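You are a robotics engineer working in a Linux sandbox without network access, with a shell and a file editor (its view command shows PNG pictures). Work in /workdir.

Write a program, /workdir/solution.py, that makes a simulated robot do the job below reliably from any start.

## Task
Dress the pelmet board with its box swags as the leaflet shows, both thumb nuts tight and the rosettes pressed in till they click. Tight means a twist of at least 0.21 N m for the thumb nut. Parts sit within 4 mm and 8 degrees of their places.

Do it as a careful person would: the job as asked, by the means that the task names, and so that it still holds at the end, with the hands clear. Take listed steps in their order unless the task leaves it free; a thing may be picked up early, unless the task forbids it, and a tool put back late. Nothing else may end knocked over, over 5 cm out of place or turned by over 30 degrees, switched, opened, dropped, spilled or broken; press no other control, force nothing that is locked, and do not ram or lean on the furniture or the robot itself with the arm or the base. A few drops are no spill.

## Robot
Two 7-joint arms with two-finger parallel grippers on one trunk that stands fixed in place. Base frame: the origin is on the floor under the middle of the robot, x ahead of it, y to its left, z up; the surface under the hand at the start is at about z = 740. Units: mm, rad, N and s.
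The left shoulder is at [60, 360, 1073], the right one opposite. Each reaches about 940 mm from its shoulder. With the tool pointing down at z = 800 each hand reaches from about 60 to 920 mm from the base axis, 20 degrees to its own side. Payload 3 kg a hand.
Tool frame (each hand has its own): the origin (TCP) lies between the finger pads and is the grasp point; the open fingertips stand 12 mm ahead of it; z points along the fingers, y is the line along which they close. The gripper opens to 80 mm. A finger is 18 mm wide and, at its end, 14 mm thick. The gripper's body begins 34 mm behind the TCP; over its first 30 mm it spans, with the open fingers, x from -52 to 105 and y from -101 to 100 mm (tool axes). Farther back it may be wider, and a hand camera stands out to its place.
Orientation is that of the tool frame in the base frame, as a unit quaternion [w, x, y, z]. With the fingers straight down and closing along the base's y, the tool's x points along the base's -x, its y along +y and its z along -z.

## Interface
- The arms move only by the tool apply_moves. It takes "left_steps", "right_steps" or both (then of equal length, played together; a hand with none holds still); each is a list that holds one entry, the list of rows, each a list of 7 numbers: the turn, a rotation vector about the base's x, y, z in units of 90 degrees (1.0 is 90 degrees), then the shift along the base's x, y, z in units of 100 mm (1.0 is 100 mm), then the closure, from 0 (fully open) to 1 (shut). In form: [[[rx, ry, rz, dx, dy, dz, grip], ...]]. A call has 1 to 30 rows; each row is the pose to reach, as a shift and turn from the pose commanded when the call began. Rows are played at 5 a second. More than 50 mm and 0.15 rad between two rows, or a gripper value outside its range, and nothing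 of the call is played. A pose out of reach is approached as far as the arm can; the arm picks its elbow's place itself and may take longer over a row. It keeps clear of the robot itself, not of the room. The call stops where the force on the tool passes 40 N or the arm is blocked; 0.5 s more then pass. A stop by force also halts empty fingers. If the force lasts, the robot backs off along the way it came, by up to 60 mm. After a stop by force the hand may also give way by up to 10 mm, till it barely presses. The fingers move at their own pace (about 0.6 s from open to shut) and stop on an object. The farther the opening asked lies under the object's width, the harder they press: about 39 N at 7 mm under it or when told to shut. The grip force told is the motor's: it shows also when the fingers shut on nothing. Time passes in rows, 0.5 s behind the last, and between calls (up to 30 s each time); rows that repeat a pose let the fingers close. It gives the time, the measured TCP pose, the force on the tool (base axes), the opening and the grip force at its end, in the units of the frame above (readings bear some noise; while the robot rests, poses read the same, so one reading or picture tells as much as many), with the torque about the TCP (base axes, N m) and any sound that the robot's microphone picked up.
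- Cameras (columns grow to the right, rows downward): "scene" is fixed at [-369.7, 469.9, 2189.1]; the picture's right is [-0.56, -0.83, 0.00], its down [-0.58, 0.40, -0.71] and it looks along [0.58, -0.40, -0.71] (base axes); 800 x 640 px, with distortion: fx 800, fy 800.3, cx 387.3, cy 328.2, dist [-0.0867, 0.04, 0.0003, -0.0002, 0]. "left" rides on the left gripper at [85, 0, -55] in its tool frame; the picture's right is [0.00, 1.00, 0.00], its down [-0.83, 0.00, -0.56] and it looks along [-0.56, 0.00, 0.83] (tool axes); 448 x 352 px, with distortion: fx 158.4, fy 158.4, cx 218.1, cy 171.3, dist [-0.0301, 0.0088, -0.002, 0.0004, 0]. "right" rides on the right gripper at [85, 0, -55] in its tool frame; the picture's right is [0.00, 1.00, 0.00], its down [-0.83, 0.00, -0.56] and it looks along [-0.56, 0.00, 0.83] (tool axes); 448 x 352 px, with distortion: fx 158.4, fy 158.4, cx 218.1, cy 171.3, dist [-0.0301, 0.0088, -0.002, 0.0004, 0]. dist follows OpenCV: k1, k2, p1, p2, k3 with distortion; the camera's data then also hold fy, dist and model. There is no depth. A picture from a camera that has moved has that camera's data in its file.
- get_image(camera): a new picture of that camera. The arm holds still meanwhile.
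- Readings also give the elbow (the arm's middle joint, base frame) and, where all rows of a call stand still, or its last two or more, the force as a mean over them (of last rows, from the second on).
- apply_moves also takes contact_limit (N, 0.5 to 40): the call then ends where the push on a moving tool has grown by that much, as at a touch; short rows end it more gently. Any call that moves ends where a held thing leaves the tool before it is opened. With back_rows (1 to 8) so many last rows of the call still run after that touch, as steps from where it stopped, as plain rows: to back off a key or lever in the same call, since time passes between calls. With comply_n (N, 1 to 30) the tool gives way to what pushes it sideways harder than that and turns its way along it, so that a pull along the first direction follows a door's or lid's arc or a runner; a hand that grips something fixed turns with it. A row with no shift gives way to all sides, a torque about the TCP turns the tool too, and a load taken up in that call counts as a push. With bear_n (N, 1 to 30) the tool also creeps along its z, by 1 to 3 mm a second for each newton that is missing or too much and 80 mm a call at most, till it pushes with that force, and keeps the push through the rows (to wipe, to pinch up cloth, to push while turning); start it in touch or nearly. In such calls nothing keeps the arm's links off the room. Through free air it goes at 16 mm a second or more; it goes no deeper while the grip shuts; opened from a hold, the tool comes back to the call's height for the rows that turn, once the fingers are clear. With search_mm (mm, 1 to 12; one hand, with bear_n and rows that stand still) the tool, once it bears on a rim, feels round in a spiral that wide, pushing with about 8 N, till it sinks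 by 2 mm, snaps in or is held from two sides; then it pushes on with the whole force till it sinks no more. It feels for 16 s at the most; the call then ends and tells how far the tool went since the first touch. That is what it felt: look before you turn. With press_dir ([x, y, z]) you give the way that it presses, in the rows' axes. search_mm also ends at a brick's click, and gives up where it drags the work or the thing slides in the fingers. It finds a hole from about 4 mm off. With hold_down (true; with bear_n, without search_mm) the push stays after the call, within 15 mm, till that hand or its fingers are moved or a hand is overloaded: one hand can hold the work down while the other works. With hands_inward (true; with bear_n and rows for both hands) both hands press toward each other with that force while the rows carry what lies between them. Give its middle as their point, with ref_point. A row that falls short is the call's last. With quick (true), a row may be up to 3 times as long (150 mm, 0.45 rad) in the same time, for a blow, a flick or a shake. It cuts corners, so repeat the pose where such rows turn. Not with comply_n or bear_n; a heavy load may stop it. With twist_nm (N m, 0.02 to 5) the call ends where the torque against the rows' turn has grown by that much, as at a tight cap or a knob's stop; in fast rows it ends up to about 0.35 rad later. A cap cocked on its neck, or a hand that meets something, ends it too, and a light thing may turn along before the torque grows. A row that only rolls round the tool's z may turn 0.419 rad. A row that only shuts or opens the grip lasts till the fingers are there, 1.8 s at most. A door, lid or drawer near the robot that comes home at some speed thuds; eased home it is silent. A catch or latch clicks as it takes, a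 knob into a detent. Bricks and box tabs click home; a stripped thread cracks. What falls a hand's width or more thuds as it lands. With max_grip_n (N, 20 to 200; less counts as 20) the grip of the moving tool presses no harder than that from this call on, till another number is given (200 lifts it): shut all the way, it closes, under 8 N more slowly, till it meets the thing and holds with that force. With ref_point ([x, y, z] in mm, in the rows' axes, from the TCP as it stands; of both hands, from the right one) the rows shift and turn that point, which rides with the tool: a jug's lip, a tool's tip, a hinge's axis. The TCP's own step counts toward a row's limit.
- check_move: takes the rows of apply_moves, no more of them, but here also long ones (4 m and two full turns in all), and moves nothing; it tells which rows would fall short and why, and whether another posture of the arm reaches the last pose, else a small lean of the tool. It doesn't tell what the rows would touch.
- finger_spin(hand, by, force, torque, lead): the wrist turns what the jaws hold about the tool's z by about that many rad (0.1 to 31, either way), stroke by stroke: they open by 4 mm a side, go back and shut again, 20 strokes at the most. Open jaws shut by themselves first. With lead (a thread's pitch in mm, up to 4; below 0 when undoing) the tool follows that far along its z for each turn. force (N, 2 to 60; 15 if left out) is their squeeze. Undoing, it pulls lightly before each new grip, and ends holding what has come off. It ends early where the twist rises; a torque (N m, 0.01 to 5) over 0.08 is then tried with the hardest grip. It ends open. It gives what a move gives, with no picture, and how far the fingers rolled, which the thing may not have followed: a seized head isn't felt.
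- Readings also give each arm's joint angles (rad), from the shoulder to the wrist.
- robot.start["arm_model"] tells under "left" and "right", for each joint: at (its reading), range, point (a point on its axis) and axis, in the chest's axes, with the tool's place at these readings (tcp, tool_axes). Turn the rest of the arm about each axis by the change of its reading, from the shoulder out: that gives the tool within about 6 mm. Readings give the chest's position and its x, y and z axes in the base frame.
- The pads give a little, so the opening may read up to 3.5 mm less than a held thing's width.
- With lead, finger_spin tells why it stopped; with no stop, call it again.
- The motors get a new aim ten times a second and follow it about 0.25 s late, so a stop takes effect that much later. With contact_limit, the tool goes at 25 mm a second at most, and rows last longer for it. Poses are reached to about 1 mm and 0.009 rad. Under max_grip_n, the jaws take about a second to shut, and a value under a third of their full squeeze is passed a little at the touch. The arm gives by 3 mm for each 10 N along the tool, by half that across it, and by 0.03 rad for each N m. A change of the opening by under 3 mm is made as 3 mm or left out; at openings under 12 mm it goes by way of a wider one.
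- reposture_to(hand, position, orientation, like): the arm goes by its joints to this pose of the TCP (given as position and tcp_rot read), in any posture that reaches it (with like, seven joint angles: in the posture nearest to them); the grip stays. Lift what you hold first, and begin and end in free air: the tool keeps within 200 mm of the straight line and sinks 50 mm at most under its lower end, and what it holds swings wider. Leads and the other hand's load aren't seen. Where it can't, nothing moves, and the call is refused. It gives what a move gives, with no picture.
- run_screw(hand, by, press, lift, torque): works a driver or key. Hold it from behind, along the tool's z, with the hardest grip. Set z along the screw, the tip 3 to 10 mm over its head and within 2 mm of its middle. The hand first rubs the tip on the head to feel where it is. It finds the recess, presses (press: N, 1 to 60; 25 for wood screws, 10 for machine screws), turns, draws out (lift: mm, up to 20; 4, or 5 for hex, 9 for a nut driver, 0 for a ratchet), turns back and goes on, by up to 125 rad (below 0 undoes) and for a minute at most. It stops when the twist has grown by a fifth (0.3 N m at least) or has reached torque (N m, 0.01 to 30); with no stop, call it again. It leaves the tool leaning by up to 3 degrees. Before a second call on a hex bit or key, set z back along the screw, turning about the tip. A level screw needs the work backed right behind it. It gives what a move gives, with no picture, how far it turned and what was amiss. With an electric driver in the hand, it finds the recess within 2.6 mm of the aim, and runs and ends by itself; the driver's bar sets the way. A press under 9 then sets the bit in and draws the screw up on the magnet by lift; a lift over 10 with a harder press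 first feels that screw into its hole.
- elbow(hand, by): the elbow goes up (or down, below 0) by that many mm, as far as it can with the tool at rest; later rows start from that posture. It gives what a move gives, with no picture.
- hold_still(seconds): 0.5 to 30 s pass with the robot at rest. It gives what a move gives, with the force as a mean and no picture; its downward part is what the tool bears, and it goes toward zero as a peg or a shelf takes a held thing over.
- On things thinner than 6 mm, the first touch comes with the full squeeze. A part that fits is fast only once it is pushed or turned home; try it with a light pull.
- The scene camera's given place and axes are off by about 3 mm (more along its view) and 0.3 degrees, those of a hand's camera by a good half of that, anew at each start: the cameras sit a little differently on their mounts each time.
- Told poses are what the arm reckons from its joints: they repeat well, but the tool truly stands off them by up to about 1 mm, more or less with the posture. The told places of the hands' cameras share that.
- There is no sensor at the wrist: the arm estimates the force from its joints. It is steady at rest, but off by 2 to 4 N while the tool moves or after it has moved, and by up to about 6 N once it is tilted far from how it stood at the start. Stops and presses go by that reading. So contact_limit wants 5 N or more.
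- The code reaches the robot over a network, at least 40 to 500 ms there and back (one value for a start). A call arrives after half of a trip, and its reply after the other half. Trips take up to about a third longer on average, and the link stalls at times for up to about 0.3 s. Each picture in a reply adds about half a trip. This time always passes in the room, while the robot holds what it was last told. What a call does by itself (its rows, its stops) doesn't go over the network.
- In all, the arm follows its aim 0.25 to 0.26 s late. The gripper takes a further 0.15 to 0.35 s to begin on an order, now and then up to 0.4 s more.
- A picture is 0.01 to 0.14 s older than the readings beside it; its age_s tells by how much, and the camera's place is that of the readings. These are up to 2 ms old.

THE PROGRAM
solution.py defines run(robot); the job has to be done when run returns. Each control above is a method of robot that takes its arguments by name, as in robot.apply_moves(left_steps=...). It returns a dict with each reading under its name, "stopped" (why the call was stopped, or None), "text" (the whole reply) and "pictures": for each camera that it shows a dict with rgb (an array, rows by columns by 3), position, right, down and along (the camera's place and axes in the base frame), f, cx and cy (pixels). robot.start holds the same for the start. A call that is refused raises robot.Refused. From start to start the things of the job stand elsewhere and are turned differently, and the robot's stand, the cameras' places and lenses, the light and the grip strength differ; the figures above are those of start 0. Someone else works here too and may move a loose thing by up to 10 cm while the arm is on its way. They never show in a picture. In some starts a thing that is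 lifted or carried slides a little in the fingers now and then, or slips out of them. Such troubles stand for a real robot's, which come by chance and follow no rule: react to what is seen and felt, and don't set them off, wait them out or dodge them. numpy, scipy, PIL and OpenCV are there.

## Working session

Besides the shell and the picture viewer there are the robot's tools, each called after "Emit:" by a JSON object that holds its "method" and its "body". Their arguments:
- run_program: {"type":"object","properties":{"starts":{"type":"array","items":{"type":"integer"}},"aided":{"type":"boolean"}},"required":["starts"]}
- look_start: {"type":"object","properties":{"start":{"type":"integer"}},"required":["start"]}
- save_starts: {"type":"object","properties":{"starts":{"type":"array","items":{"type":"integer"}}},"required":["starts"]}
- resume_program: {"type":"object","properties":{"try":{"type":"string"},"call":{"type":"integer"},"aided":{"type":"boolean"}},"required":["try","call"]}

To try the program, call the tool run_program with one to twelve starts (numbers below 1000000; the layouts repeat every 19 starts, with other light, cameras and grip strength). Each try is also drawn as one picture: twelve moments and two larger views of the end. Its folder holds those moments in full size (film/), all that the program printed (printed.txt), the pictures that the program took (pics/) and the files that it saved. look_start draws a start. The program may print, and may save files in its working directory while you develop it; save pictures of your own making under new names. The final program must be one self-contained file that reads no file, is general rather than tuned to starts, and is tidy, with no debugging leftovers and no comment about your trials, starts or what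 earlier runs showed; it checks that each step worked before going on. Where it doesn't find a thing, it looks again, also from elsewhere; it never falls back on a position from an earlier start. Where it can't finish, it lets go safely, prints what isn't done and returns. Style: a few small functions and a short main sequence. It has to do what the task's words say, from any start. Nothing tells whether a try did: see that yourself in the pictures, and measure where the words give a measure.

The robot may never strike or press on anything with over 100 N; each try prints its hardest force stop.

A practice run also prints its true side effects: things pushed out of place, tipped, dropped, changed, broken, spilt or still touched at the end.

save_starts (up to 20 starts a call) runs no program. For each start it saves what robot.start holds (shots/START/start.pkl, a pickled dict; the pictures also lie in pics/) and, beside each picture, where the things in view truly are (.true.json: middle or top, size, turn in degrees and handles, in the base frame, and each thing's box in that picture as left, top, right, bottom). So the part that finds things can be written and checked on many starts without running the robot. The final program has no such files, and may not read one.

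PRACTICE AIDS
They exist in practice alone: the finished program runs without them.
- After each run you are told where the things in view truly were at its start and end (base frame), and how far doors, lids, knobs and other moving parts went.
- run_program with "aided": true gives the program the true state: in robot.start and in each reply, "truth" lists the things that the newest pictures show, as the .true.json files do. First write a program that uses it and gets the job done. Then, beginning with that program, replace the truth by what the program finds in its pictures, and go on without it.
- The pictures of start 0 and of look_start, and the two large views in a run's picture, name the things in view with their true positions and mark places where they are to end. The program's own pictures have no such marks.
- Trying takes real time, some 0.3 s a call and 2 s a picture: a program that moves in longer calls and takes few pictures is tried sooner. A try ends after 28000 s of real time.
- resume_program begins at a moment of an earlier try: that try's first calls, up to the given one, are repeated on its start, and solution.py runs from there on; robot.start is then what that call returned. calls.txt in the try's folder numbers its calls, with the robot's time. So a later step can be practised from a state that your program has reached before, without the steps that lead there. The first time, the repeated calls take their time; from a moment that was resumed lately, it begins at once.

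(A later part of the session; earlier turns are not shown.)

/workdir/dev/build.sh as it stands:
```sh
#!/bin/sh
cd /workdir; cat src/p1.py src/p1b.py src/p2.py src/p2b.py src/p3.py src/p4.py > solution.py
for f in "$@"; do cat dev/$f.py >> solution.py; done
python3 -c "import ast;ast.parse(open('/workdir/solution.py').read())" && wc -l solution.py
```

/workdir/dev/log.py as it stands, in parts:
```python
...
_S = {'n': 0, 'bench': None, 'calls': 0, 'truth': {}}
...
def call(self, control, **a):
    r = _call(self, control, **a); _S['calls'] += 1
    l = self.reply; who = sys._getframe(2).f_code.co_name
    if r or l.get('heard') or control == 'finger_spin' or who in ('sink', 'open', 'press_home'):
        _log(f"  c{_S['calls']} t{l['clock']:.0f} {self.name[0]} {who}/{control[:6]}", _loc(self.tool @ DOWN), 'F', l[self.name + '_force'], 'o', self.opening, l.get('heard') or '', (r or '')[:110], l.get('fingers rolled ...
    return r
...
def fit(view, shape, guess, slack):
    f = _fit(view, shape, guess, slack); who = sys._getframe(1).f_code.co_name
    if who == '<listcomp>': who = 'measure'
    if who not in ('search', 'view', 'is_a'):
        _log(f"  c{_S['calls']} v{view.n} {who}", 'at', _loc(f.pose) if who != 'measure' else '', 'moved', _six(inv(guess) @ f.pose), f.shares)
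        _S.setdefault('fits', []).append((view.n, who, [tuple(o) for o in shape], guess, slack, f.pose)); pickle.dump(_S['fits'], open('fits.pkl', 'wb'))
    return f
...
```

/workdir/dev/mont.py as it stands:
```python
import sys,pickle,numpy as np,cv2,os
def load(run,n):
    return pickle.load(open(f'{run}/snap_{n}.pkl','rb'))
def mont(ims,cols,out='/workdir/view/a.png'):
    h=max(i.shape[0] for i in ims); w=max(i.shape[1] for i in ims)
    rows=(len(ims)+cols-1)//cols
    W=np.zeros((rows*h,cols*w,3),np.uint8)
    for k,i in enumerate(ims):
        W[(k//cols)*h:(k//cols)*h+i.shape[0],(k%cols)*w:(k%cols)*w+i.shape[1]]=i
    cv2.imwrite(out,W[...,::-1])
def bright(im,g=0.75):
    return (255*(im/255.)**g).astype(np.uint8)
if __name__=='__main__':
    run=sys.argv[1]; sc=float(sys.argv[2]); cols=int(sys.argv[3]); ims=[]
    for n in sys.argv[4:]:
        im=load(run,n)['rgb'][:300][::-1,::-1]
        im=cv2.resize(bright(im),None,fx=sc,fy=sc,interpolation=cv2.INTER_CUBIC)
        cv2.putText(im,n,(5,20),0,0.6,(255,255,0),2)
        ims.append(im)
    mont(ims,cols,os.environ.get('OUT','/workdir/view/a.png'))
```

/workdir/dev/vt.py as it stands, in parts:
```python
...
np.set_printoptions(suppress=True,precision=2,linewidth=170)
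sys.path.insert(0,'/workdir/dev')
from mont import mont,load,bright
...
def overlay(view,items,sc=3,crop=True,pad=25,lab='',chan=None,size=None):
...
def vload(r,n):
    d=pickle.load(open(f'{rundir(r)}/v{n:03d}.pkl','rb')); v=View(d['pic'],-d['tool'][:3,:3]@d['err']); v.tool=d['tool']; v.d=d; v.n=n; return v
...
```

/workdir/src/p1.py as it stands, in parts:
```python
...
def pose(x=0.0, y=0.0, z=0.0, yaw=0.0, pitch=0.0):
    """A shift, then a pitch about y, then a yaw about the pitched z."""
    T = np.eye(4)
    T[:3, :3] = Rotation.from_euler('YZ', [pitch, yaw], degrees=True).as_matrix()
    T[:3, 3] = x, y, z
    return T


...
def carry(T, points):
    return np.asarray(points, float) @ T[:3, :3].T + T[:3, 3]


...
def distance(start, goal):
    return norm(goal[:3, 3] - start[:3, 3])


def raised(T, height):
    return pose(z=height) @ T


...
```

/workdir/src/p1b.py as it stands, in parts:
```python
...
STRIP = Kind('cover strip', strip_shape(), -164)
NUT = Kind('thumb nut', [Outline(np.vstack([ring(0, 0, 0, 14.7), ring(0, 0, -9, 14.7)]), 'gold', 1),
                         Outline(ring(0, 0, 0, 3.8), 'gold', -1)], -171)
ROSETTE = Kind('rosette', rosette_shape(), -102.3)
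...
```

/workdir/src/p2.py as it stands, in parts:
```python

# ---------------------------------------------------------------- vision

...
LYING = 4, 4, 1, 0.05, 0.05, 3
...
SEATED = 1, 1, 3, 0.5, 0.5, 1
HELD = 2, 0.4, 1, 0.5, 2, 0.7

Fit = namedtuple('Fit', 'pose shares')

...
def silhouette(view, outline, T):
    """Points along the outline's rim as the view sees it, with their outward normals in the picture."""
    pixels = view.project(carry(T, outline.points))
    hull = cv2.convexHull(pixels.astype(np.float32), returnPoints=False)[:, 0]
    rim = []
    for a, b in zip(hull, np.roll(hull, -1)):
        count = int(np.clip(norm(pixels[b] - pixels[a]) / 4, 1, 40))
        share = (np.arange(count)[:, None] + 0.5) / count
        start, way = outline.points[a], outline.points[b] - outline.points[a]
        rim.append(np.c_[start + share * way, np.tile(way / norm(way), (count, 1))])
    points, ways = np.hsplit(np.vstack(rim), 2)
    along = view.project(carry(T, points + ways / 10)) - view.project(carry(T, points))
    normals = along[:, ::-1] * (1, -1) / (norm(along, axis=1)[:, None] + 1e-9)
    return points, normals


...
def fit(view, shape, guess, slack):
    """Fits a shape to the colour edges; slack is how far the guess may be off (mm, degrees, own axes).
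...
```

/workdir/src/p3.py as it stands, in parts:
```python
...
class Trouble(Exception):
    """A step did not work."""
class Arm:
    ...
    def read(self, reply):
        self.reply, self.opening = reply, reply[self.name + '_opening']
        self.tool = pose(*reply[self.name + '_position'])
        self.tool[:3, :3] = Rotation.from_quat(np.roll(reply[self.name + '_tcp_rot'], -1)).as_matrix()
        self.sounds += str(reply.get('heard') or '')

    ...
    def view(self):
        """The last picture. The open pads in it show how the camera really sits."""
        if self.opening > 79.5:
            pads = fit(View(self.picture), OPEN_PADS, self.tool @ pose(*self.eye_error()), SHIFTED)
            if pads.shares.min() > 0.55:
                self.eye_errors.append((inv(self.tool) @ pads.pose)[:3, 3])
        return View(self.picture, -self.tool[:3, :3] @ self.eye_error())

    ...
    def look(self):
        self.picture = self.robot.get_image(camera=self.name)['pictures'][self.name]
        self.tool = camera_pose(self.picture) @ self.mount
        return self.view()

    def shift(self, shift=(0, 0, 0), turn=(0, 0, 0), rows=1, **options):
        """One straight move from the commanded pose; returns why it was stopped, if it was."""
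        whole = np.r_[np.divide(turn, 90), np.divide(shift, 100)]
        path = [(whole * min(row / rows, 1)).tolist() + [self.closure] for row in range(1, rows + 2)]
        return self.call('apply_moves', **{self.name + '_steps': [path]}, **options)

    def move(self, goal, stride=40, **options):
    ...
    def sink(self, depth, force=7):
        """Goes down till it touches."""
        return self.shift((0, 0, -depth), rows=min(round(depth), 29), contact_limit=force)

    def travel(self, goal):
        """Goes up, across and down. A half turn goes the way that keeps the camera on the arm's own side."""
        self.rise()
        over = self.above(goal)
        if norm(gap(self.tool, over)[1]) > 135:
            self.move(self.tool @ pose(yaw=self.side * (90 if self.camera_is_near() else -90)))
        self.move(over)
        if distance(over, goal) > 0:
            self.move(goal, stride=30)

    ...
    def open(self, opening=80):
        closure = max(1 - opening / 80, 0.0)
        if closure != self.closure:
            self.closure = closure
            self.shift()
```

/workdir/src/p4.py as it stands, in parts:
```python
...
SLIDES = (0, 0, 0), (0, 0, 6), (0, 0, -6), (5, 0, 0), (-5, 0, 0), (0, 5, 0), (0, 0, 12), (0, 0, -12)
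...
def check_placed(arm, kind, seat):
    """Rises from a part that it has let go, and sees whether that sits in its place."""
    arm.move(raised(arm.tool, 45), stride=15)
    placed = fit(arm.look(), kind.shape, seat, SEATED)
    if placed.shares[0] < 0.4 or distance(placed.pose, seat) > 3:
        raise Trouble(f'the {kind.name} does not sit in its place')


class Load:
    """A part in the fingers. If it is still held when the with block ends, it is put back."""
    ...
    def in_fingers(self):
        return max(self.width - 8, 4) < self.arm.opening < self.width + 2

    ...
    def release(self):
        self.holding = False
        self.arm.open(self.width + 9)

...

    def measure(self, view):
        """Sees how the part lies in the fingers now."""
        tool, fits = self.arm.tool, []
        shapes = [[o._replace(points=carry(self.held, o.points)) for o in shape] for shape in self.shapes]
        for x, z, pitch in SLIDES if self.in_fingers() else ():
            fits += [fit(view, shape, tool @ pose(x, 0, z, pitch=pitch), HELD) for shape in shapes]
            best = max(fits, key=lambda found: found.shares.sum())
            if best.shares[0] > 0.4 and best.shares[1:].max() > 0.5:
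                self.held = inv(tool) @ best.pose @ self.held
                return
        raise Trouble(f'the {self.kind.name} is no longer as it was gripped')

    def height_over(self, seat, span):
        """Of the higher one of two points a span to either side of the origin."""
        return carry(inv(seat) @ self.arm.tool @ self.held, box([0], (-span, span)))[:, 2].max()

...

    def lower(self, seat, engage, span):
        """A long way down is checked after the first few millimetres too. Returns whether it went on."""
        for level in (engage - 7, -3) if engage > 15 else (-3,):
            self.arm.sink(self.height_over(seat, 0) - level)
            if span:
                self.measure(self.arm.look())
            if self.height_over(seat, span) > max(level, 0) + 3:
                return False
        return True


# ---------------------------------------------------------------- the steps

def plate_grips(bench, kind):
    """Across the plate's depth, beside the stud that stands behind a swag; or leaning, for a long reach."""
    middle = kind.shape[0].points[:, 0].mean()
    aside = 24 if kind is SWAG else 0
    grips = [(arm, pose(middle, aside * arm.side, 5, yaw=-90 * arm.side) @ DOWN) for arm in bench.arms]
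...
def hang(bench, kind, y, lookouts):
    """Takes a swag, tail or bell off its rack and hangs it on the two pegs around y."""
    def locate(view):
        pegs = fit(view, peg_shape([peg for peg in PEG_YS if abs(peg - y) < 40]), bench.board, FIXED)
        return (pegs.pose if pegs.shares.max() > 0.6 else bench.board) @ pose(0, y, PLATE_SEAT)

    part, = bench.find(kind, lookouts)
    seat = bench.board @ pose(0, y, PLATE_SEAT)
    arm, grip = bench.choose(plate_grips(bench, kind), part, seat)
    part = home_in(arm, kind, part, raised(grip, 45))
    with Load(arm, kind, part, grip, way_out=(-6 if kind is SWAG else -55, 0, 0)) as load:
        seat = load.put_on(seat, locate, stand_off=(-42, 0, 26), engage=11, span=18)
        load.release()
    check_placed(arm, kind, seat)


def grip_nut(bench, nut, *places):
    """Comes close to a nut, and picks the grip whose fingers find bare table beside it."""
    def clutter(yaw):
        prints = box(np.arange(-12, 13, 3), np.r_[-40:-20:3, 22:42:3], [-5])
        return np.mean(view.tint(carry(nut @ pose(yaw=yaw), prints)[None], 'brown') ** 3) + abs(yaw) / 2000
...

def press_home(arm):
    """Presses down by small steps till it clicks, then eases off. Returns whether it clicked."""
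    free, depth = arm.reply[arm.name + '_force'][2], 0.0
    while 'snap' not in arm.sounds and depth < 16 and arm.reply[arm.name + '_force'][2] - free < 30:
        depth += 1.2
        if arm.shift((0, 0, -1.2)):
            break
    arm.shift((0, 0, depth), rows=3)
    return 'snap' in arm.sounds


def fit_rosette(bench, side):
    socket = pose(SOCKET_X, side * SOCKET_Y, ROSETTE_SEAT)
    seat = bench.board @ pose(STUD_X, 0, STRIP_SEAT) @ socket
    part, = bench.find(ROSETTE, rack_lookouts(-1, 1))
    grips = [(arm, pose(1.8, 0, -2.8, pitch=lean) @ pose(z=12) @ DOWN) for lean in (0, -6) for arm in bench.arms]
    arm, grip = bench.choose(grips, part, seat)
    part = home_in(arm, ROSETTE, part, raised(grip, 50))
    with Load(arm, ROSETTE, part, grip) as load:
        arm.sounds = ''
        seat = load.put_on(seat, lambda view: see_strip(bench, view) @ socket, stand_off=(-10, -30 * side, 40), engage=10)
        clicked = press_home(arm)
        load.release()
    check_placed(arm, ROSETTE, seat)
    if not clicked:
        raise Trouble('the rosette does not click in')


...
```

Emit:
{"method": "resume_program", "body": {"try": "033_start1", "call": 387, "aided": true}}

```text
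start 1: the program ran to its end; ended at 951 s after 2 calls; force stops 0; side effects: pm strip is still touched; pm rosette1 is still touched; picture: runs/034_start1/film.png
truly, at the start (base frame, mm): sample swag middle [587.0, 235.0, 815.0], turned -90.0 degrees; sample swag middle [587.0, -535.0, 815.0], turned -90.0 degrees; pleated tail middle [733.0, 160.0, 832.0], turned -90.0 degrees; pleated tail middle [733.0, -460.0, 832.0], turned -90.0 degrees; fabric bell middle [732.0, 260.0, 858.0], turned -90.0 degrees; cover strip middle [665.0, -131.0, 756.0], turned -95.0 degrees; thumb nut middle [560.0, -51.0, 747.0], turned -120.0 degrees; gold rosette middle [760.0, -554.0, 814.0], turned -90.0 degrees; thumb nut middle [583.0, -154.0, 747.0], turned -87.0 degrees; gold rosette middle [760.0, -626.0, 814.0], turned -90.0 degrees
truly, at the end (base frame, mm): sample swag middle [727.0, -36.0, 870.0], turned -90.0 degrees; sample swag middle [727.0, -264.0, 870.0], turned -90.0 degrees; pleated tail middle [724.0, 51.0, 851.0], turned -90.0 degrees; pleated tail middle [724.0, -352.0, 851.0], turned -89.0 degrees; fabric bell middle [722.0, -151.0, 877.0], turned -90.0 degrees; cover strip middle [751.0, -150.0, 943.0], turned -90.0 degrees; thumb nut middle [764.0, -40.0, 956.0], turned -123.0 degrees; gold rosette middle [760.0, -554.0, 814.0], turned -90.0 degrees; thumb nut middle [764.0, -260.0, 956.0], turned -99.0 degrees; gold rosette middle [714.0, 52.0, 942.0], turned -90.0 degrees; pelmet leaflet middle [1069.0, -150.0, 973.0], turned -90.0 degrees
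[740.8, 52.3, 971.7] 8.0
clock: 951.0
['clock: 951.0', 'right_position: [738.5, 52.5, 962.5]', 'right_tcp_rot: [0.071, -0.003, 0.998, 0.0]', 'right_force: [0.7, -0.8, 1.6]', 'right_opening: 12.8', "right joints allow a turn about the tool's z of: [1.571, -4.538]", 'the right tool went since the first touch: [-2.2, 0.2, -9.2]', 'heard: snap', 'stopped in row 2 (right hand): it sank and bears again, or is held from two sides; the commanded pose is now the measured one'] stopped in row 2 (right hand): it sank and bears again, or is held from two sides; the commanded pose is now the measured one
[('sample swag', [727.0, -36.0, 870.0], -90.0, 0), ('sample swag', [727.0, -264.0, 870.0], -90.0, 0), ('pleated tail', [724.0, 51.0, 851.0], -90.0, 0), ('pleated tail', [724.0, -352.0, 851.0], -89.0, 0), ('gold rosette', [760.0, -554.0, 814.0], -90.0, 1), ('gold rosette', [714.0, 52.0, 942.0], -90.0, 3)]
```

Emit:
{"method": "resume_program", "body": {"try": "033_start0", "call": 129, "aided": true}}

```text
start 0: the program ran to its end; ended at 217 s after 2 calls; force stops 0; side effects: pm swag r is still touched; picture: runs/035_start0/film.png
truly, at the start (base frame, mm): sample swag middle [587.0, 235.0, 815.0], turned -90.0 degrees; sample swag middle [587.0, -535.0, 815.0], turned -90.0 degrees; pleated tail middle [733.0, 160.0, 832.0], turned -90.0 degrees; pleated tail middle [733.0, -460.0, 832.0], turned -90.0 degrees; fabric bell middle [732.0, 260.0, 858.0], turned -90.0 degrees; cover strip middle [647.0, -173.0, 756.0], turned -90.0 degrees; thumb nut middle [576.0, -149.0, 747.0], turned -62.0 degrees; gold rosette middle [760.0, -554.0, 814.0], turned -90.0 degrees; thumb nut middle [548.0, -91.0, 747.0], turned -84.0 degrees; gold rosette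 middle [760.0, -626.0, 814.0], turned -90.0 degrees
truly, at the end (base frame, mm): sample swag middle [727.0, -36.0, 870.0], turned -90.0 degrees; sample swag middle [726.0, -263.0, 870.0], turned -90.0 degrees; pleated tail middle [733.0, 160.0, 832.0], turned -90.0 degrees; pleated tail middle [733.0, -460.0, 832.0], turned -90.0 degrees; fabric bell middle [732.0, 260.0, 858.0], turned -90.0 degrees; cover strip middle [598.0, -173.0, 756.0], turned -90.0 degrees; thumb nut middle [542.0, -300.0, 747.0], turned -69.0 degrees; gold rosette middle [760.0, -554.0, 814.0], turned -90.0 degrees; thumb nut middle [543.0, -50.0, 747.0], turned -83.0 degrees; gold rosette middle [760.0, -626.0, 814.0], turned -90.0 degrees; pelmet leaflet middle [1069.0, -150.0, 973.0], turned -90.0 degrees
[731.5, -287.6, 950.6] 33.5
clock: 216.4
['clock: 216.4', 'right_position: [730.8, -287.8, 939.4]', 'right_tcp_rot: [-0.001, -0.694, 0.72, 0.0]', 'right_force: [-12.6, -9.8, 10.8]', 'right_opening: 33.9', "right joints allow a turn about the tool's z of: [3.491, -2.793]", 'the right tool went since the first touch: [-0.6, 0.7, -1.2]'] None
[('sample swag', [727.0, -36.0, 870.0], -90.0, 0), ('sample swag', [726.0, -263.0, 870.0], -90.0, 0), ('pleated tail', [733.0, 160.0, 832.0], -90.0, 0), ('pleated tail', [733.0, -460.0, 832.0], -90.0, 0), ('gold rosette', [760.0, -554.0, 814.0], -90.0, 1)]
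```

```bash
cd /workdir
cat > dev/sub.py <<'EOF'
def sub(f,a,b):
    f='/workdir/'+f; s=open(f).read(); assert s.count(a)==1,(f,a,s.count(a)); open(f,'w').write(s.replace(a,b))
def between(f,a,b,new):
    f='/workdir/'+f; s=open(f).read(); assert s.count(a)==1,(f,a,s.count(a)); i=s.index(a); k=s.index(b,i) if b else len(s); open(f,'w').write(s[:i]+new+s[k:])
EOF
python3 - <<'EOF'
import sys; sys.path.insert(0,'/workdir/dev')
from sub import *
sub('src/p2.py',"np.tile(way / norm(way), (count, 1))","np.tile(way / (norm(way) + 1e-9), (count, 1))")
sub('src/p2.py',"HELD = 2, 0.4, 1, 0.5, 2, 0.7\n","HELD = 2, 0.4, 1, 0.5, 2, 0.7\nFIRM = 0.05, 0.2, 0.05, 0.2, 0.05, 0.5\n")
sub('src/p3.py','''    def travel(self, goal):''','''    def bear(self, force, **options):
        """Presses straight down."""
        self.shift(rows=8, bear_n=force, press_dir=[0, 0, -1], **options)

    def travel(self, goal):''')
between('src/p4.py','    def measure(self, view):','    def height_over','''    def measure(self, view):
        """Sees how the part lies in the fingers now. A hint of a slide is trusted less than the grip."""
        tool, fits = self.arm.tool, []
        shapes = [[o._replace(points=carry(self.held, o.points)) for o in shape] for shape in self.shapes]
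        for x, z, pitch in SLIDES if self.in_fingers() else ():
            fits += [(fit(view, shape, tool @ pose(x, 0, z, pitch=pitch), HELD), shape) for shape in shapes]
            best, shape = max(fits, key=lambda pair: pair[0].shares.sum())
            if best.shares[0] > 0.4 and best.shares[0] + best.shares[1:].max() > 1.3:
                if norm(carry(best.pose, shape[0].points) - carry(tool, shape[0].points), axis=1).max() < 2.5:
                    best = fit(view, shape, tool, FIRM)
                self.held = inv(tool) @ best.pose @ self.held
                return
        raise Trouble(f'the {self.kind.name} is no longer as it was gripped')

''')
between('src/p4.py','    def lower(self','# ------','''    def lower(self, seat, engage, span):
        """Lowers the part, feeling round for the way where it rests on a rim. Returns whether it went on."""
        def reached(level):
            if span:
                self.measure(self.arm.look())
            return self.height_over(seat, span) < max(level, 0) + 3.5

        for level in (engage - 7, -3) if self.kind is STRIP else (-3,):
            self.arm.sink(self.height_over(seat, 0) - level, force=11)
            if self.kind is not STRIP and self.height_over(seat, 0) > 3.5:
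                self.arm.bear(8, search_mm=3)
            if not reached(level):
                return False
        return True


''')
sub('src/p4.py',"if placed.shares[0] < 0.4 or distance(placed.pose, seat) > 3:","if placed.shares[:3].mean() < 0.45 or distance(placed.pose, seat) > 3:")
between('src/p4.py','def press_home','def fit_rosette','''def press_home(arm):
    """Presses ever harder till it clicks. Returns whether it did."""
    for force in (12, 18, 25):
        if 'snap' not in arm.sounds:
            arm.bear(force)
    return 'snap' in arm.sounds


''')
sub('src/p4.py','''        load.release()
    check_placed(arm, ROSETTE, seat)
''','''        load.release()
    if not clicked:
        arm.move(raised(arm.tool, 12))
        arm.open(0)
        arm.sink(14, force=5)
        clicked = press_home(arm)
    check_placed(arm, ROSETTE, seat)
''')
sub('dev/log.py',"who in ('sink', 'open', 'press_home')","who in ('sink', 'open', 'bear')")
sub('dev/log.py',"(r or '')[:110]","(r or '').replace('the force on the tool changed by as much as was asked', 'touch').replace('stopped in ', '').split(';')[0][:110]")
sub('dev/log.py',"if who == '<listcomp>': who = 'measure'","if who == '<listcomp>': who = 'measure'\n    if slack is FIRM: who = 'firm'")
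sub('dev/log.py',"if who != 'measure' else ''","if who not in ('measure', 'firm') else ''")
s=open('/workdir/dev/log.py').read()
s+='''_menter = Load.__enter__
def _enter(self):
    r = _menter(self); return r
_measure = Load.measure
def measure(self, view):
    _S.setdefault('held', []).append((view.n, self.kind.name, self.arm.name, self.held.copy(), self.arm.opening)); pickle.dump(_S['held'], open('held.pkl', 'wb'))
    return _measure(self, view)
Load.measure = measure
'''
open('/workdir/dev/log.py','w').write(s.replace('''_menter = Load.__enter__
def _enter(self):
    r = _menter(self); return r
''',''))
EOF
dev/build.sh log
```

```text
875 solution.py
```

Emit:
{"method": "run_program", "body": {"starts": [3,4,5,6,7,8], "aided": true}}

```text
start 3: the program ran to its end; ended at 977 s after 380 calls; force stops 0; side effects: none; picture: runs/036_start3/film.png
truly, at the start (base frame, mm): sample swag middle [587.0, 235.0, 815.0], turned -90.0 degrees; sample swag middle [587.0, -535.0, 815.0], turned -90.0 degrees; pleated tail middle [733.0, 160.0, 832.0], turned -90.0 degrees; pleated tail middle [733.0, -460.0, 832.0], turned -90.0 degrees; fabric bell middle [732.0, 260.0, 858.0], turned -90.0 degrees; cover strip middle [657.0, -127.0, 756.0], turned -90.0 degrees; thumb nut middle [576.0, -159.0, 747.0], turned -100.0 degrees; gold rosette middle [760.0, -554.0, 814.0], turned -90.0 degrees; thumb nut middle [569.0, -102.0, 747.0], turned -119.0 degrees; gold rosette middle [760.0, -626.0, 814.0], turned -90.0 degrees
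truly, at the end (base frame, mm): sample swag middle [727.0, -36.0, 870.0], turned -90.0 degrees; sample swag middle [727.0, -265.0, 870.0], turned -90.0 degrees; pleated tail middle [724.0, 51.0, 851.0], turned -91.0 degrees; pleated tail middle [723.0, -353.0, 852.0], turned -90.0 degrees; fabric bell middle [722.0, -150.0, 878.0], turned -90.0 degrees; cover strip middle [752.0, -151.0, 943.0], turned -90.0 degrees; thumb nut middle [764.0, -40.0, 956.0], turned -126.0 degrees; gold rosette middle [761.0, -554.0, 814.0], turned -89.0 degrees; thumb nut middle [764.0, -260.0, 956.0], turned -123.0 degrees; gold rosette middle [716.0, 51.0, 944.0], turned -90.0 degrees
c303 the right hand cannot reach; 3 more tries
c328 stopped in row 4 (right hand): the force on the tool changed by as much as was asked; 2 more tries
c353 stopped in row 3 (right hand): the force on the tool changed by as much as was asked; 1 more tries
c378 stopped in row 4 (right hand): the force on the tool changed by as much as was asked; 0 more tries
c378 Gave up: stopped in row 4 (right hand): the force on the tool changed by as much as was asked. Not done: the left rosette, the right rosette

start 4: the program ran to its end; ended at 984 s after 377 calls; force stops 0; side effects: none; picture: runs/036_start4/film.png
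truly, at the start (base frame, mm): sample swag middle [587.0, 235.0, 815.0], turned -90.0 degrees; sample swag middle [587.0, -535.0, 815.0], turned -90.0 degrees; pleated tail middle [733.0, 160.0, 832.0], turned -90.0 degrees; pleated tail middle [733.0, -460.0, 832.0], turned -90.0 degrees; fabric bell middle [732.0, 260.0, 858.0], turned -90.0 degrees; cover strip middle [667.0, -142.0, 756.0], turned -99.0 degrees; thumb nut middle [555.0, -64.0, 747.0], turned -104.0 degrees; gold rosette middle [760.0, -554.0, 814.0], turned -90.0 degrees; thumb nut middle [551.0, -140.0, 747.0], turned -95.0 degrees; gold rosette middle [760.0, -626.0, 814.0], turned -90.0 degrees
truly, at the end (base frame, mm): sample swag middle [726.0, -36.0, 870.0], turned -90.0 degrees; sample swag middle [727.0, -265.0, 870.0], turned -90.0 degrees; pleated tail middle [724.0, 51.0, 851.0], turned -90.0 degrees; pleated tail middle [724.0, -352.0, 852.0], turned -90.0 degrees; fabric bell middle [721.0, -150.0, 878.0], turned -90.0 degrees; cover strip middle [752.0, -150.0, 943.0], turned -90.0 degrees; thumb nut middle [764.0, -260.0, 956.0], turned -121.0 degrees; gold rosette middle [634.0, -101.0, 757.0], turned -23.0 degrees; thumb nut middle [764.0, -40.0, 956.0], turned -103.0 degrees; gold rosette middle [716.0, 53.0, 943.0], turned -90.0 degrees
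c320 the right hand cannot reach; 3 more tries
c338 stopped in row 5 (right hand): the held thing left the tool; 2 more tries
c358 no rosette is to be seen; 1 more tries
c376 no rosette is to be seen; 0 more tries
c376 Gave up: no rosette is to be seen. Not done: the left rosette, the right rosette

start 5: the program ran to its end; ended at 1064 s after 392 calls; force stops 0; side effects: none; picture: runs/036_start5/film.png
truly, at the start (base frame, mm): sample swag middle [587.0, 235.0, 815.0], turned -90.0 degrees; sample swag middle [587.0, -535.0, 815.0], turned -90.0 degrees; pleated tail middle [733.0, 160.0, 832.0], turned -90.0 degrees; pleated tail middle [733.0, -460.0, 832.0], turned -90.0 degrees; fabric bell middle [732.0, 260.0, 858.0], turned -90.0 degrees; cover strip middle [641.0, -157.0, 756.0], turned -87.0 degrees; thumb nut middle [552.0, -100.0, 747.0], turned -100.0 degrees; gold rosette middle [760.0, -554.0, 814.0], turned -90.0 degrees; thumb nut middle [552.0, -173.0, 747.0], turned -115.0 degrees; gold rosette middle [760.0, -626.0, 814.0], turned -90.0 degrees
truly, at the end (base frame, mm): sample swag middle [726.0, -36.0, 870.0], turned -90.0 degrees; sample swag middle [726.0, -265.0, 870.0], turned -90.0 degrees; pleated tail middle [724.0, 52.0, 851.0], turned -90.0 degrees; pleated tail middle [723.0, -353.0, 852.0], turned -90.0 degrees; fabric bell middle [722.0, -150.0, 877.0], turned -90.0 degrees; cover strip middle [751.0, -151.0, 943.0], turned -90.0 degrees; thumb nut middle [764.0, -260.0, 956.0], turned -114.0 degrees; gold rosette middle [761.0, -555.0, 816.0], turned -90.0 degrees; thumb nut middle [764.0, -40.0, 956.0], turned -127.0 degrees; gold rosette middle [715.0, 51.0, 944.0], turned -90.0 degrees
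c315 the right hand cannot reach; 3 more tries
c340 stopped in row 4 (right hand): the force on the tool changed by as much as was asked; 2 more tries
c365 stopped in row 4 (right hand): the force on the tool changed by as much as was asked; 1 more tries
c390 stopped in row 4 (right hand): the force on the tool changed by as much as was asked; 0 more tries
c390 Gave up: stopped in row 4 (right hand): the force on the tool changed by as much as was asked. Not done: the left rosette, the right rosette

start 6: the program ran to its end; ended at 1160 s after 383 calls; force stops 0; side effects: none; picture: runs/036_start6/film.png
truly, at the start (base frame, mm): sample swag middle [587.0, 235.0, 815.0], turned -90.0 degrees; sample swag middle [587.0, -535.0, 815.0], turned -90.0 degrees; pleated tail middle [733.0, 160.0, 832.0], turned -90.0 degrees; pleated tail middle [733.0, -460.0, 832.0], turned -90.0 degrees; fabric bell middle [732.0, 260.0, 858.0], turned -90.0 degrees; cover strip middle [679.0, -151.0, 756.0], turned -88.0 degrees; thumb nut middle [558.0, -123.0, 747.0], turned -122.0 degrees; gold rosette middle [760.0, -554.0, 814.0], turned -90.0 degrees; thumb nut middle [561.0, -233.0, 747.0], turned -81.0 degrees; gold rosette middle [760.0, -626.0, 814.0], turned -90.0 degrees
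truly, at the end (base frame, mm): sample swag middle [726.0, -36.0, 870.0], turned -90.0 degrees; sample swag middle [726.0, -265.0, 870.0], turned -90.0 degrees; pleated tail middle [723.0, 52.0, 851.0], turned -90.0 degrees; pleated tail middle [722.0, -353.0, 852.0], turned -90.0 degrees; fabric bell middle [722.0, -150.0, 877.0], turned -90.0 degrees; cover strip middle [750.0, -150.0, 943.0], turned -90.0 degrees; thumb nut middle [764.0, -40.0, 956.0], turned -131.0 degrees; gold rosette middle [713.0, 52.0, 943.0], turned -90.0 degrees; thumb nut middle [764.0, -260.0, 956.0], turned -79.0 degrees; gold rosette middle [761.0, -626.0, 814.0], turned -90.0 degrees
c225 the right hand cannot reach; 3 more tries
c306 the right hand cannot reach; 3 more tries
c331 stopped in row 3 (right hand): the force on the tool changed by as much as was asked; 2 more tries
c356 stopped in row 3 (right hand): the force on the tool changed by as much as was asked; 1 more tries
c381 stopped in row 3 (right hand): the force on the tool changed by as much as was asked; 0 more tries
c381 Gave up: stopped in row 3 (right hand): the force on the tool changed by as much as was asked. Not done: the left rosette, the right rosette

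start 7: the program ran to its end; ended at 1030 s after 406 calls; force stops 0; side effects: none; picture: runs/036_start7/film.png
truly, at the start (base frame, mm): sample swag middle [587.0, 235.0, 815.0], turned -90.0 degrees; sample swag middle [587.0, -535.0, 815.0], turned -90.0 degrees; pleated tail middle [733.0, 160.0, 832.0], turned -90.0 degrees; pleated tail middle [733.0, -460.0, 832.0], turned -90.0 degrees; fabric bell middle [732.0, 260.0, 858.0], turned -90.0 degrees; cover strip middle [650.0, -135.0, 756.0], turned -86.0 degrees; thumb nut middle [554.0, -52.0, 747.0], turned -74.0 degrees; gold rosette middle [760.0, -554.0, 814.0], turned -90.0 degrees; thumb nut middle [550.0, -140.0, 747.0], turned -80.0 degrees; gold rosette middle [760.0, -626.0, 814.0], turned -90.0 degrees; pelmet leaflet middle [1068.0, -148.0, 973.0], turned -90.0 degrees
truly, at the end (base frame, mm): sample swag middle [726.0, -36.0, 870.0], turned -90.0 degrees; sample swag middle [727.0, -265.0, 870.0], turned -90.0 degrees; pleated tail middle [724.0, 52.0, 851.0], turned -90.0 degrees; pleated tail middle [724.0, -352.0, 852.0], turned -90.0 degrees; fabric bell middle [722.0, -151.0, 877.0], turned -90.0 degrees; cover strip middle [752.0, -151.0, 943.0], turned -90.0 degrees; thumb nut middle [764.0, -260.0, 956.0], turned -76.0 degrees; gold rosette middle [715.0, -353.0, 943.0], turned -90.0 degrees; thumb nut middle [764.0, -40.0, 956.0], turned -88.0 degrees; gold rosette middle [716.0, 50.0, 943.0], turned -89.0 degrees
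c349 the right hand cannot reach; 3 more tries
c369 no rosette is to be seen; 2 more tries
c387 no rosette is to be seen; 1 more tries
c405 no rosette is to be seen; 0 more tries
c405 Gave up: no rosette is to be seen. Not done: the right rosette

start 8: the program ran to its end; ended at 1058 s after 391 calls; force stops 0; side effects: none; picture: runs/036_start8/film.png
truly, at the start (base frame, mm): sample swag middle [587.0, 235.0, 815.0], turned -90.0 degrees; sample swag middle [587.0, -535.0, 815.0], turned -90.0 degrees; pleated tail middle [733.0, 160.0, 832.0], turned -90.0 degrees; pleated tail middle [733.0, -460.0, 832.0], turned -90.0 degrees; fabric bell middle [732.0, 260.0, 858.0], turned -90.0 degrees; cover strip middle [645.0, -171.0, 756.0], turned -91.0 degrees; thumb nut middle [560.0, -121.0, 747.0], turned -105.0 degrees; gold rosette middle [760.0, -554.0, 814.0], turned -90.0 degrees; thumb nut middle [556.0, -189.0, 747.0], turned -74.0 degrees; gold rosette middle [760.0, -626.0, 814.0], turned -90.0 degrees
truly, at the end (base frame, mm): sample swag middle [727.0, -36.0, 870.0], turned -90.0 degrees; sample swag middle [726.0, -264.0, 870.0], turned -90.0 degrees; pleated tail middle [722.0, 52.0, 851.0], turned -90.0 degrees; pleated tail middle [723.0, -353.0, 851.0], turned -90.0 degrees; fabric bell middle [721.0, -151.0, 877.0], turned -90.0 degrees; cover strip middle [751.0, -151.0, 943.0], turned -90.0 degrees; gold rosette middle [715.0, 51.0, 943.0], turned -90.0 degrees; thumb nut middle [764.0, -40.0, 956.0], turned -78.0 degrees; gold rosette middle [518.0, -24.0, 771.0], turned -152.0 degrees
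c16 the thumb nut is not where it was; 3 more tries
c321 the right hand cannot reach; 3 more tries
c346 stopped in row 3 (right hand): the force on the tool changed by as much as was asked; 2 more tries
c370 the rosette is no longer as it was gripped; 1 more tries
c390 no rosette is to be seen; 0 more tries
c390 Gave up: no rosette is to be seen. Not done: the left rosette, the right rosette
```

```bash
cd /workdir && sed -n '/== fit_ros/,$p' runs/036_start4/log.txt | grep -v 'open/apply' | cut -c1-170 | head -40; echo; sed -n '/== fit_ros/,$p' runs/036_start3/log.txt | grep -v 'open/apply' | cut -c1-170 | head -14; grep -B8 -A2 -m1 '!!' runs/036_start6/log.txt | cut -c1-170; grep -B5 -A5 -m1 '!!' runs/036_start8/log.txt | cut -c1-170; for s in 3 4 5 6 7 8; do echo $s; grep -c '/apply' runs/036_start$s/log.txt; grep ' bear/' runs/036_start$s/log.txt | cut -c1-150; done
```

```text
== fit_rosette [1] call 294
  c299 v58 search [  47.4 -476.1   -0.2] [0.9 0.9 1. ] | [  47.3 -403.9   -0.2] [0.9 0.9 1. ] | [-150.1 -457.5    1.4] [0.  0.6 0.2]
  c302 v59 home_in at [  48.05 -476.39 -101.93   -0.      0.     -0.1 ] moved [ 0.69 -0.31  0.46 -0.    0.    0.07] [0.82 0.65 0.91]
  c305 t842 r sink/apply_ [  48.91 -476.49  -90.74   -0.26   -6.19   -0.17] F [1.7, 0.2, 2.0] o 29.4  row 8 (right hand): touch 
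      TRUTH gold rosette [706.  22. 980. -90.   6.] tool [ 731.29   22.3  1001.56]
  c312 v60 measure at  moved [ 0.17 -0.03 -0.2   0.01 -0.68 -0.08] [0.1  0.11 0.36]
  c312 v60 measure at  moved [ 1.63 -0.13  0.02 -0.02 -0.39 -0.05] [0.76 0.57 0.64]
  c312 v60 firm at  moved [ 0.   -0.02 -0.    0.    0.   -0.12] [0.7  0.31 0.23]
  c312 v60 see_strip at [27.42  0.65 22.93  0.01  0.   -0.05] moved [ 0.12  0.65  0.63  0.01  0.   -0.05] [0.91 0.52 0.   0.5  0.  ]
  c315 t862 r sink/apply_ [  3.22 202.84  39.89   0.2   -5.62  -0.06] F [-3.5, -1.3, 9.3] o 13.0   
  c316 t864 r bear/apply_ [  3.42 202.74  38.99   0.2   -5.85  -0.06] F [-1.0, 0.0, 10.9] o 13.0   
  c317 t867 r bear/apply_ [  4.12 202.54  37.49   0.09  -5.96  -0.17] F [-2.6, -0.8, 18.6] o 13.0   
  c318 t869 r bear/apply_ [  4.12 202.54  37.49   0.09  -6.07  -0.17] F [-4.6, -2.1, 25.5] o 13.0   
!! the right hand cannot reach; 3 more tries
  c324 v61 search [  47.6 -403.6    0.5] [0.9 0.9 1. ] | [-150.  -458.1    1. ] [0.  0.7 0.1] | [-150.4 -427.3   -0.6] [0.  0.4 0.3]
  c327 v62 home_in at [  48.27 -404.21 -101.98   -0.      0.     -0.1 ] moved [ 0.65 -0.65  0.4  -0.    0.   -0.56] [0.82 0.69 0.91]
  c330 t891 r sink/apply_ [  48.64 -403.89  -90.88    0.2    -6.07   -0.17] F [0.5, -0.3, 1.7] o 29.9  row 7 (right hand): touch 
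      TRUTH gold rosette [705.  22. 983. -90.   0.] tool [ 731.     21.73 1001.57]
      TRUTH gold rosette [716.  53. 943. -90.   0.] tool [ 731.     21.73 1001.57]
  c337 v63 measure at  moved [ 0.54 -0.02  0.01  0.01 -0.35 -0.06] [0.1  0.27 0.41]
  c337 v63 measure at  moved [ 1.09  0.01 -0.48  0.    2.05  0.01] [0.66 0.62 0.91]
  c337 v63 firm at  moved [ 0.    0.01 -0.   -0.    0.    0.04] [0.54 0.41 0.55]
  c337 v63 see_strip at [27.55  0.46 23.2   0.01  0.   -0.1 ] moved [ 0.25  0.46  0.9   0.01  0.   -0.1 ] [0.86 0.38 0.   0.   0.  ]
  c338 t905 r move/apply_ [  2.72 202.95  56.99  -0.14  -5.96  -0.28] F [1.6, -0.8, 1.0] o 0.0 thud row 5 (right hand): the held thing left the tool 
!! stopped in row 5 (right hand): the held thing left the tool; 2 more tries
      TRUTH gold rosette [ 634. -101.  757.  -23.  162.] tool [ 677.37 -550.08 1073.6 ]
  c342 v64 search [-151.4 -359.5    0.5] [0.  0.4 0.5] | [-149.7 -458.5    1. ] [0.  0.7 0. ] | [-149.7 -424.2    0.1] [0.  0.6 0. ]
  c346 v65 search [-151.6  420.3   -0.6] [0.  0.4 0.4] | [-149.9  457.4   -1.9] [0.  0.6 0. ] | [-150.4  335.6   -0.2] [0.  0.5 0. ]
  c349 v66 search [-166.2 -442.7    1.4] [0.  0.5 0. ] | [-167.  -393.7    0.2] [0.  0.5 0. ] | [-166.9 -415.5    0.8] [0.  0.5 0. ]
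  c352 v67 search [-167.2  410.5   -0.9] [0.  0.5 0. ] | [-167.1  343.4    0.3] [0.1 0.5 0. ] | [-164.1  269.7    0.2] [0.  0.  0.5]
  c355 v68 search [-146.3 -482.2    0.4] [0.  0.7 0. ] | [-146.4 -314.    -1.2] [0.  0.5 0. ] | [-146.1 -436.3   -0.1] [0.  0.5 0. ]
  c358 v69 search [-146.4  481.9   -0.2] [0.  0.8 0. ] | [-146.   386.3   -0.6] [0.  0.5 0. ] | [-146.2  407.5    0. ] [0.  0.5 0. ]
!! no rosette is to be seen; 1 more tries
  c361 v70 search [-150.2 -338.9    0.2] [0.  0.5 0.2] | [-150.  -458.1    0.8] [0.  0.6 0. ] | [-150.7 -297.1   -0. ] [0.  0.4 0.2]
  c364 v71 search [-151.3  456.5   -1.7] [0.  0.6 0.5] | [-150.3  304.8   -0.7] [0.  0.5 0.1] | [-150.7  268.5   -0.5] [0.  0.5 0.1]
  c367 v72 search [-164.6 -297.4   -1.3] [0.1 0.2 0.5] | [-159.9 -401.9   -1.3] [0.1 0.4 0.1] | [-160.8 -438.4   -1.7] [0.1 0.5 0. ]
  c370 v73 search [-164.3  439.8    0.2] [0.1 0.  0.5] | [-167.2  278.2   -0.2] [0.  0.5 0. ] | [-161.3  249.7   -1.2] [0.  0.5 0. ]
  c373 v74 search [-146.3 -314.    -1.3] [0.1 0.5 0. ] | [-145.7 -481.4    0.8] [0.  0.6 0. ] | [-146.1 -374.2   -0.8] [0.  0.5 0. ]
  c376 v75 search [-146.4  481.4   -0.3] [0.  0.7 0. ] | [-146.6  449.8    0.3] [0.  0.5 0. ] | [-145.8  409.6    2.2] [0.  0.5 0. ]
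!! no rosette is to be seen; 0 more tries

== fit_rosette [1] call 278
  c282 v58 search [  48.7 -475.9    0.1] [0.9 0.9 1. ] | [  48.3 -403.6    0.6] [0.9 0.9 1. ] | [  70.2 -475.8   -0.5] [0.5 0.2 0.3]
  c285 v59 home_in at [  48.71 -475.13 -102.31    0.     -0.     -0.03] moved [ 0.01  0.8   0.04  0.   -0.   -0.16] [0.82 0.58 1.  ]
  c288 t798 r sink/apply_ [  49.46 -475.09  -91.84   -0.     -6.42    0.1 ] F [-1.7, -1.4, 1.8] o 29.6  row 8 (right hand): touch 
      TRUTH gold rosette [707.  21. 983. -90.   0.] tool [ 731.52   21.09 1002.03]
  c295 v60 measure at  moved [-0.34 -0.01  0.27  0.01 -0.63 -0.09] [0.05 0.2  0.45]
  c295 v60 measure at  moved [ 0.26  0.01 -0.22 -0.02  1.32  0.13] [0.76 0.75 0.95]
  c295 v60 firm at  moved [-0.    0.03 -0.   -0.01  0.01  0.17] [0.73 0.56 0.91]
  c295 v60 see_strip at [27.1   0.38 21.92 -0.01 -0.    0.15] moved [-0.2   0.38 -0.38 -0.01 -0.    0.15] [0.88 0.38 0.   0.6  0.  ]
  c298 t818 r sink/apply_ [  1.91 202.98  37.26  -0.01  -5.96   0.56] F [-4.9, -1.9, 6.6] o 12.6   
  c299 t821 r bear/apply_ [  2.11 202.98  36.56  -0.01  -5.96   0.56] F [-7.2, -3.5, 11.2] o 12.8   
  c300 t823 r bear/apply_ [  2.11 202.98  36.56   0.11  -5.96   0.56] F [-8.8, -4.7, 18.3] o 12.8   
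  c301 t826 r bear/apply_ [  2.11 202.98  36.56   0.11  -6.07   0.56] F [-10.6, -5.8, 25.4] o 12.8   
!! the right hand cannot reach; 3 more tries
      TRUTH cover strip [ 751. -150.  943.  -90.    0.] tool [ 750.08 -209.81  952.68]
  c217 v47 measure at  moved [-0.76 -0.24  0.3  -0.02  0.36 -0.  ] [0.93 0.   0.7  0.   0.  ]
  c217 v47 firm at  moved [-0.   -0.06 -0.    0.02  0.   -0.13] [0.8  0.   0.25 0.   0.  ]
  c218 t375 r open/apply_ [ 14.17 -59.27  27.     0.25  -0.25  90.54] F [-0.2, 1.1, -0.2] o 61.7   
  c220 v48 check_placed at [26.6   0.79 22.93  0.39 -0.    0.34] moved [-0.7   0.79  0.63  0.39 -0.    0.34] [0.83 0.55 0.65 0.   0.  ]
== fit_nut [-1] call 220
  c221 t378 r open/apply_ [ 14.37 -59.46  68.2    0.25  -0.25  90.54] F [2.2, 1.0, -1.2] o 79.7   
  c224 v49 search [ 34.5 250.2  -0. ] [0.5 0.2] | [-196.8  122.7   -0. ] [0.7 0. ] | [-195.7 -126.6    0. ] [0.7 0. ]
!! the right hand cannot reach; 3 more tries
  c227 v50 search [ 17.6 261.8  -0. ] [0.4 0.6] | [-195.8 -126.6    0. ] [0.9 0. ] | [-197.1  122.5   -0. ] [0.8 0. ]
  c230 v51 home_in at [-195.11 -126.15 -171.24   -0.      0.      0.01] moved [ 0.69  0.48 -0.36 -0.    0.    0.01] [1.  0.5]
== free_strip [] call 6
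  c10 v5 search [-77.3 -22.1  -1.1] [1.  1.  1.  0.4 0.4] | [-76.9  -0.4  -1.1] [0.8 0.  0.3 0.  0.1] | [-78.1 -60.1  -1.1] [0.8 0.  0.  0.  0.1]
  c13 v6 search [-179.4  -40.5    0. ] [1. 1.] | [-175.9   27.3   -0. ] [1. 1.] | [ 74.1 170.3  -0. ] [0.4 0.2]
      TRUTH thumb nut [ 591. -228.  747.  -75.    0.] tool [ 557.37 -191.79  800.28]
  c16 v7 home_in at [-180.62  -40.78 -171.03   -0.     -0.      0.01] moved [-1.2  -0.26 -0.06 -0.    0.    0.  ] [0.09 0.05]
!! the thumb nut is not where it was; 3 more tries
  c20 v8 search [-77.3 -22.7  -1.1] [1.  0.8 1.  0.4 0.4] | [-78.1 -60.7  -1.2] [0.8 0.4 0.  0.  0.1] | [-76.5  16.4  -1.1] [0.8 0.  0.  0.1 0. ]
  c23 v9 search [-144.7  -79.    -0. ] [1. 1.] | [-175.9   27.5   -0. ] [1. 1.] | [ 40.8 143.1  -0. ] [0.5 0. ]
  c26 v10 home_in at [-145.56  -77.1  -170.7    -0.      0.     -0.12] moved [-0.86  1.93  0.31 -0.    0.   -0.1 ] [1. 1.]
  c28 t40 r open/apply_ [-145.55  -76.96 -122.94    0.27    0.     -0.03] F [0.5, 0.4, -0.8] o 45.0   
  c30 t44 r open/apply_ [-146.25  -77.32 -168.74   -0.07   -0.11   -0.14] F [0.2, 1.9, -0.2] o 27.4   
3
77
  c299 t821 r bear/apply_ [  2.11 202.98  36.56  -0.01  -5.96   0.56] F [-7.2, -3.5, 11.2] o 12.8   
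  c300 t823 r bear/apply_ [  2.11 202.98  36.56   0.11  -5.96   0.56] F [-8.8, -4.7, 18.3] o 12.8   
  c301 t826 r bear/apply_ [  2.11 202.98  36.56   0.11  -6.07   0.56] F [-10.6, -5.8, 25.4] o 12.8   
4
63
  c316 t864 r bear/apply_ [  3.42 202.74  38.99   0.2   -5.85  -0.06] F [-1.0, 0.0, 10.9] o 13.0   
  c317 t867 r bear/apply_ [  4.12 202.54  37.49   0.09  -5.96  -0.17] F [-2.6, -0.8, 18.6] o 13.0   
  c318 t869 r bear/apply_ [  4.12 202.54  37.49   0.09  -6.07  -0.17] F [-4.6, -2.1, 25.5] o 13.0   
5
78
  c310 t890 r bear/apply_ [  2.31 201.93  38.07  -0.13  -5.85   0.07] F [0.3, 0.5, -1.3] o 12.7  row 9 (right hand): it sank and bears again, or is he
  c311 t892 r bear/apply_ [  2.11 202.13  36.87  -0.02  -5.96   0.07] F [-1.7, -2.3, 12.6] o 12.7   
  c312 t895 r bear/apply_ [  2.11 202.13  36.87  -0.02  -5.96   0.07] F [-3.3, -3.3, 18.3] o 12.7   
  c313 t898 r bear/apply_ [  2.11 202.13  36.87  -0.02  -6.07   0.07] F [-5.0, -4.5, 25.3] o 12.7   
6
75
  c304 t1005 r bear/apply_ [  2.01 202.42  37.19   0.11  -5.96  -0.06] F [-5.8, -1.6, 11.1] o 13.0 snap  
7
65
  c87 t149 l bear/apply_ [ -6.71 139.8   17.42  -2.    -3.27 -89.87] F [-0.7, 0.3, 1.9] o 33.4  row 9 (left hand): it sank and bears again, or is held
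  c121 t206 r bear/apply_ [  -7.59 -137.7    16.17   -0.72    0.34   88.97] F [1.9, 1.1, 0.2] o 33.4  row 9 (right hand): it sank and bears again, or 
  c264 t447 r bear/apply_ [  26.03 -109.06   47.4    -0.29    0.46    0.06] F [1.6, 0.0, 1.8] o 27.4  row 9 (right hand): it sank and bears again, or 
  c347 t906 r bear/apply_ [   3.14 -201.93   36.91    0.05   -0.23    0.28] F [-7.1, 1.2, 12.4] o 12.5 snap  
8
70
  c173 t305 l bear/apply_ [-14.8  202.66  17.28   0.42  -0.35 -89.87] F [2.6, -1.8, -0.8] o 49.4  row 9 (left hand): it sank and bears again, or is he
  c319 t908 r bear/apply_ [  3.6  202.44  37.78   0.04  -5.96   0.31] F [-1.9, 2.8, 12.0] o 13.0 snap  
  c367 t1010 r bear/apply_ [ -3.9  199.93  55.98  -0.07  -6.31  -1.29] F [-0.3, -2.2, 9.7] o 1.7   
```

```bash
cd /workdir && cat > /tmp/t1.py <<'EOF'
import sys; sys.path.insert(0,'/workdir/dev')
from vt import *
r='036_start6'; ims=[]
v=vload(r,49); B=v.d['board']
f=fit(v,NUT.shape,B@pose(-195.7,-126.6,NUT.rest),LYING)
ims.append(overlay(v,[],crop=False,sc=1.5)); ims.append(overlay(v,[(NUT.shape,f.pose)],size=(450,450),pad=8));ims.append(overlay(v,[(NUT.shape,f.pose)],size=(450,450),pad=8,chan='gold'))
v=vload(r,51); f=fit(v,NUT.shape,B@pose(-195.7,-126.6,NUT.rest),LYING)
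ims.append(overlay(v,[],crop=False,sc=1.5)); ims.append(overlay(v,[(NUT.shape,f.pose)],size=(450,450),pad=8));ims.append(overlay(v,[(NUT.shape,f.pose)],size=(450,450),pad=8,chan='gold'))
out=np.vstack([np.hstack([cv2.resize(i,(int(i.shape[1]*450/i.shape[0]) if k==0 else 450,450)) for k,i in enumerate(ims[j:j+3])]) for j in (0,3)])
cv2.imwrite('view/a.png',out[...,::-1])
EOF
python3 /tmp/t1.py
```

```text
(no output)
```

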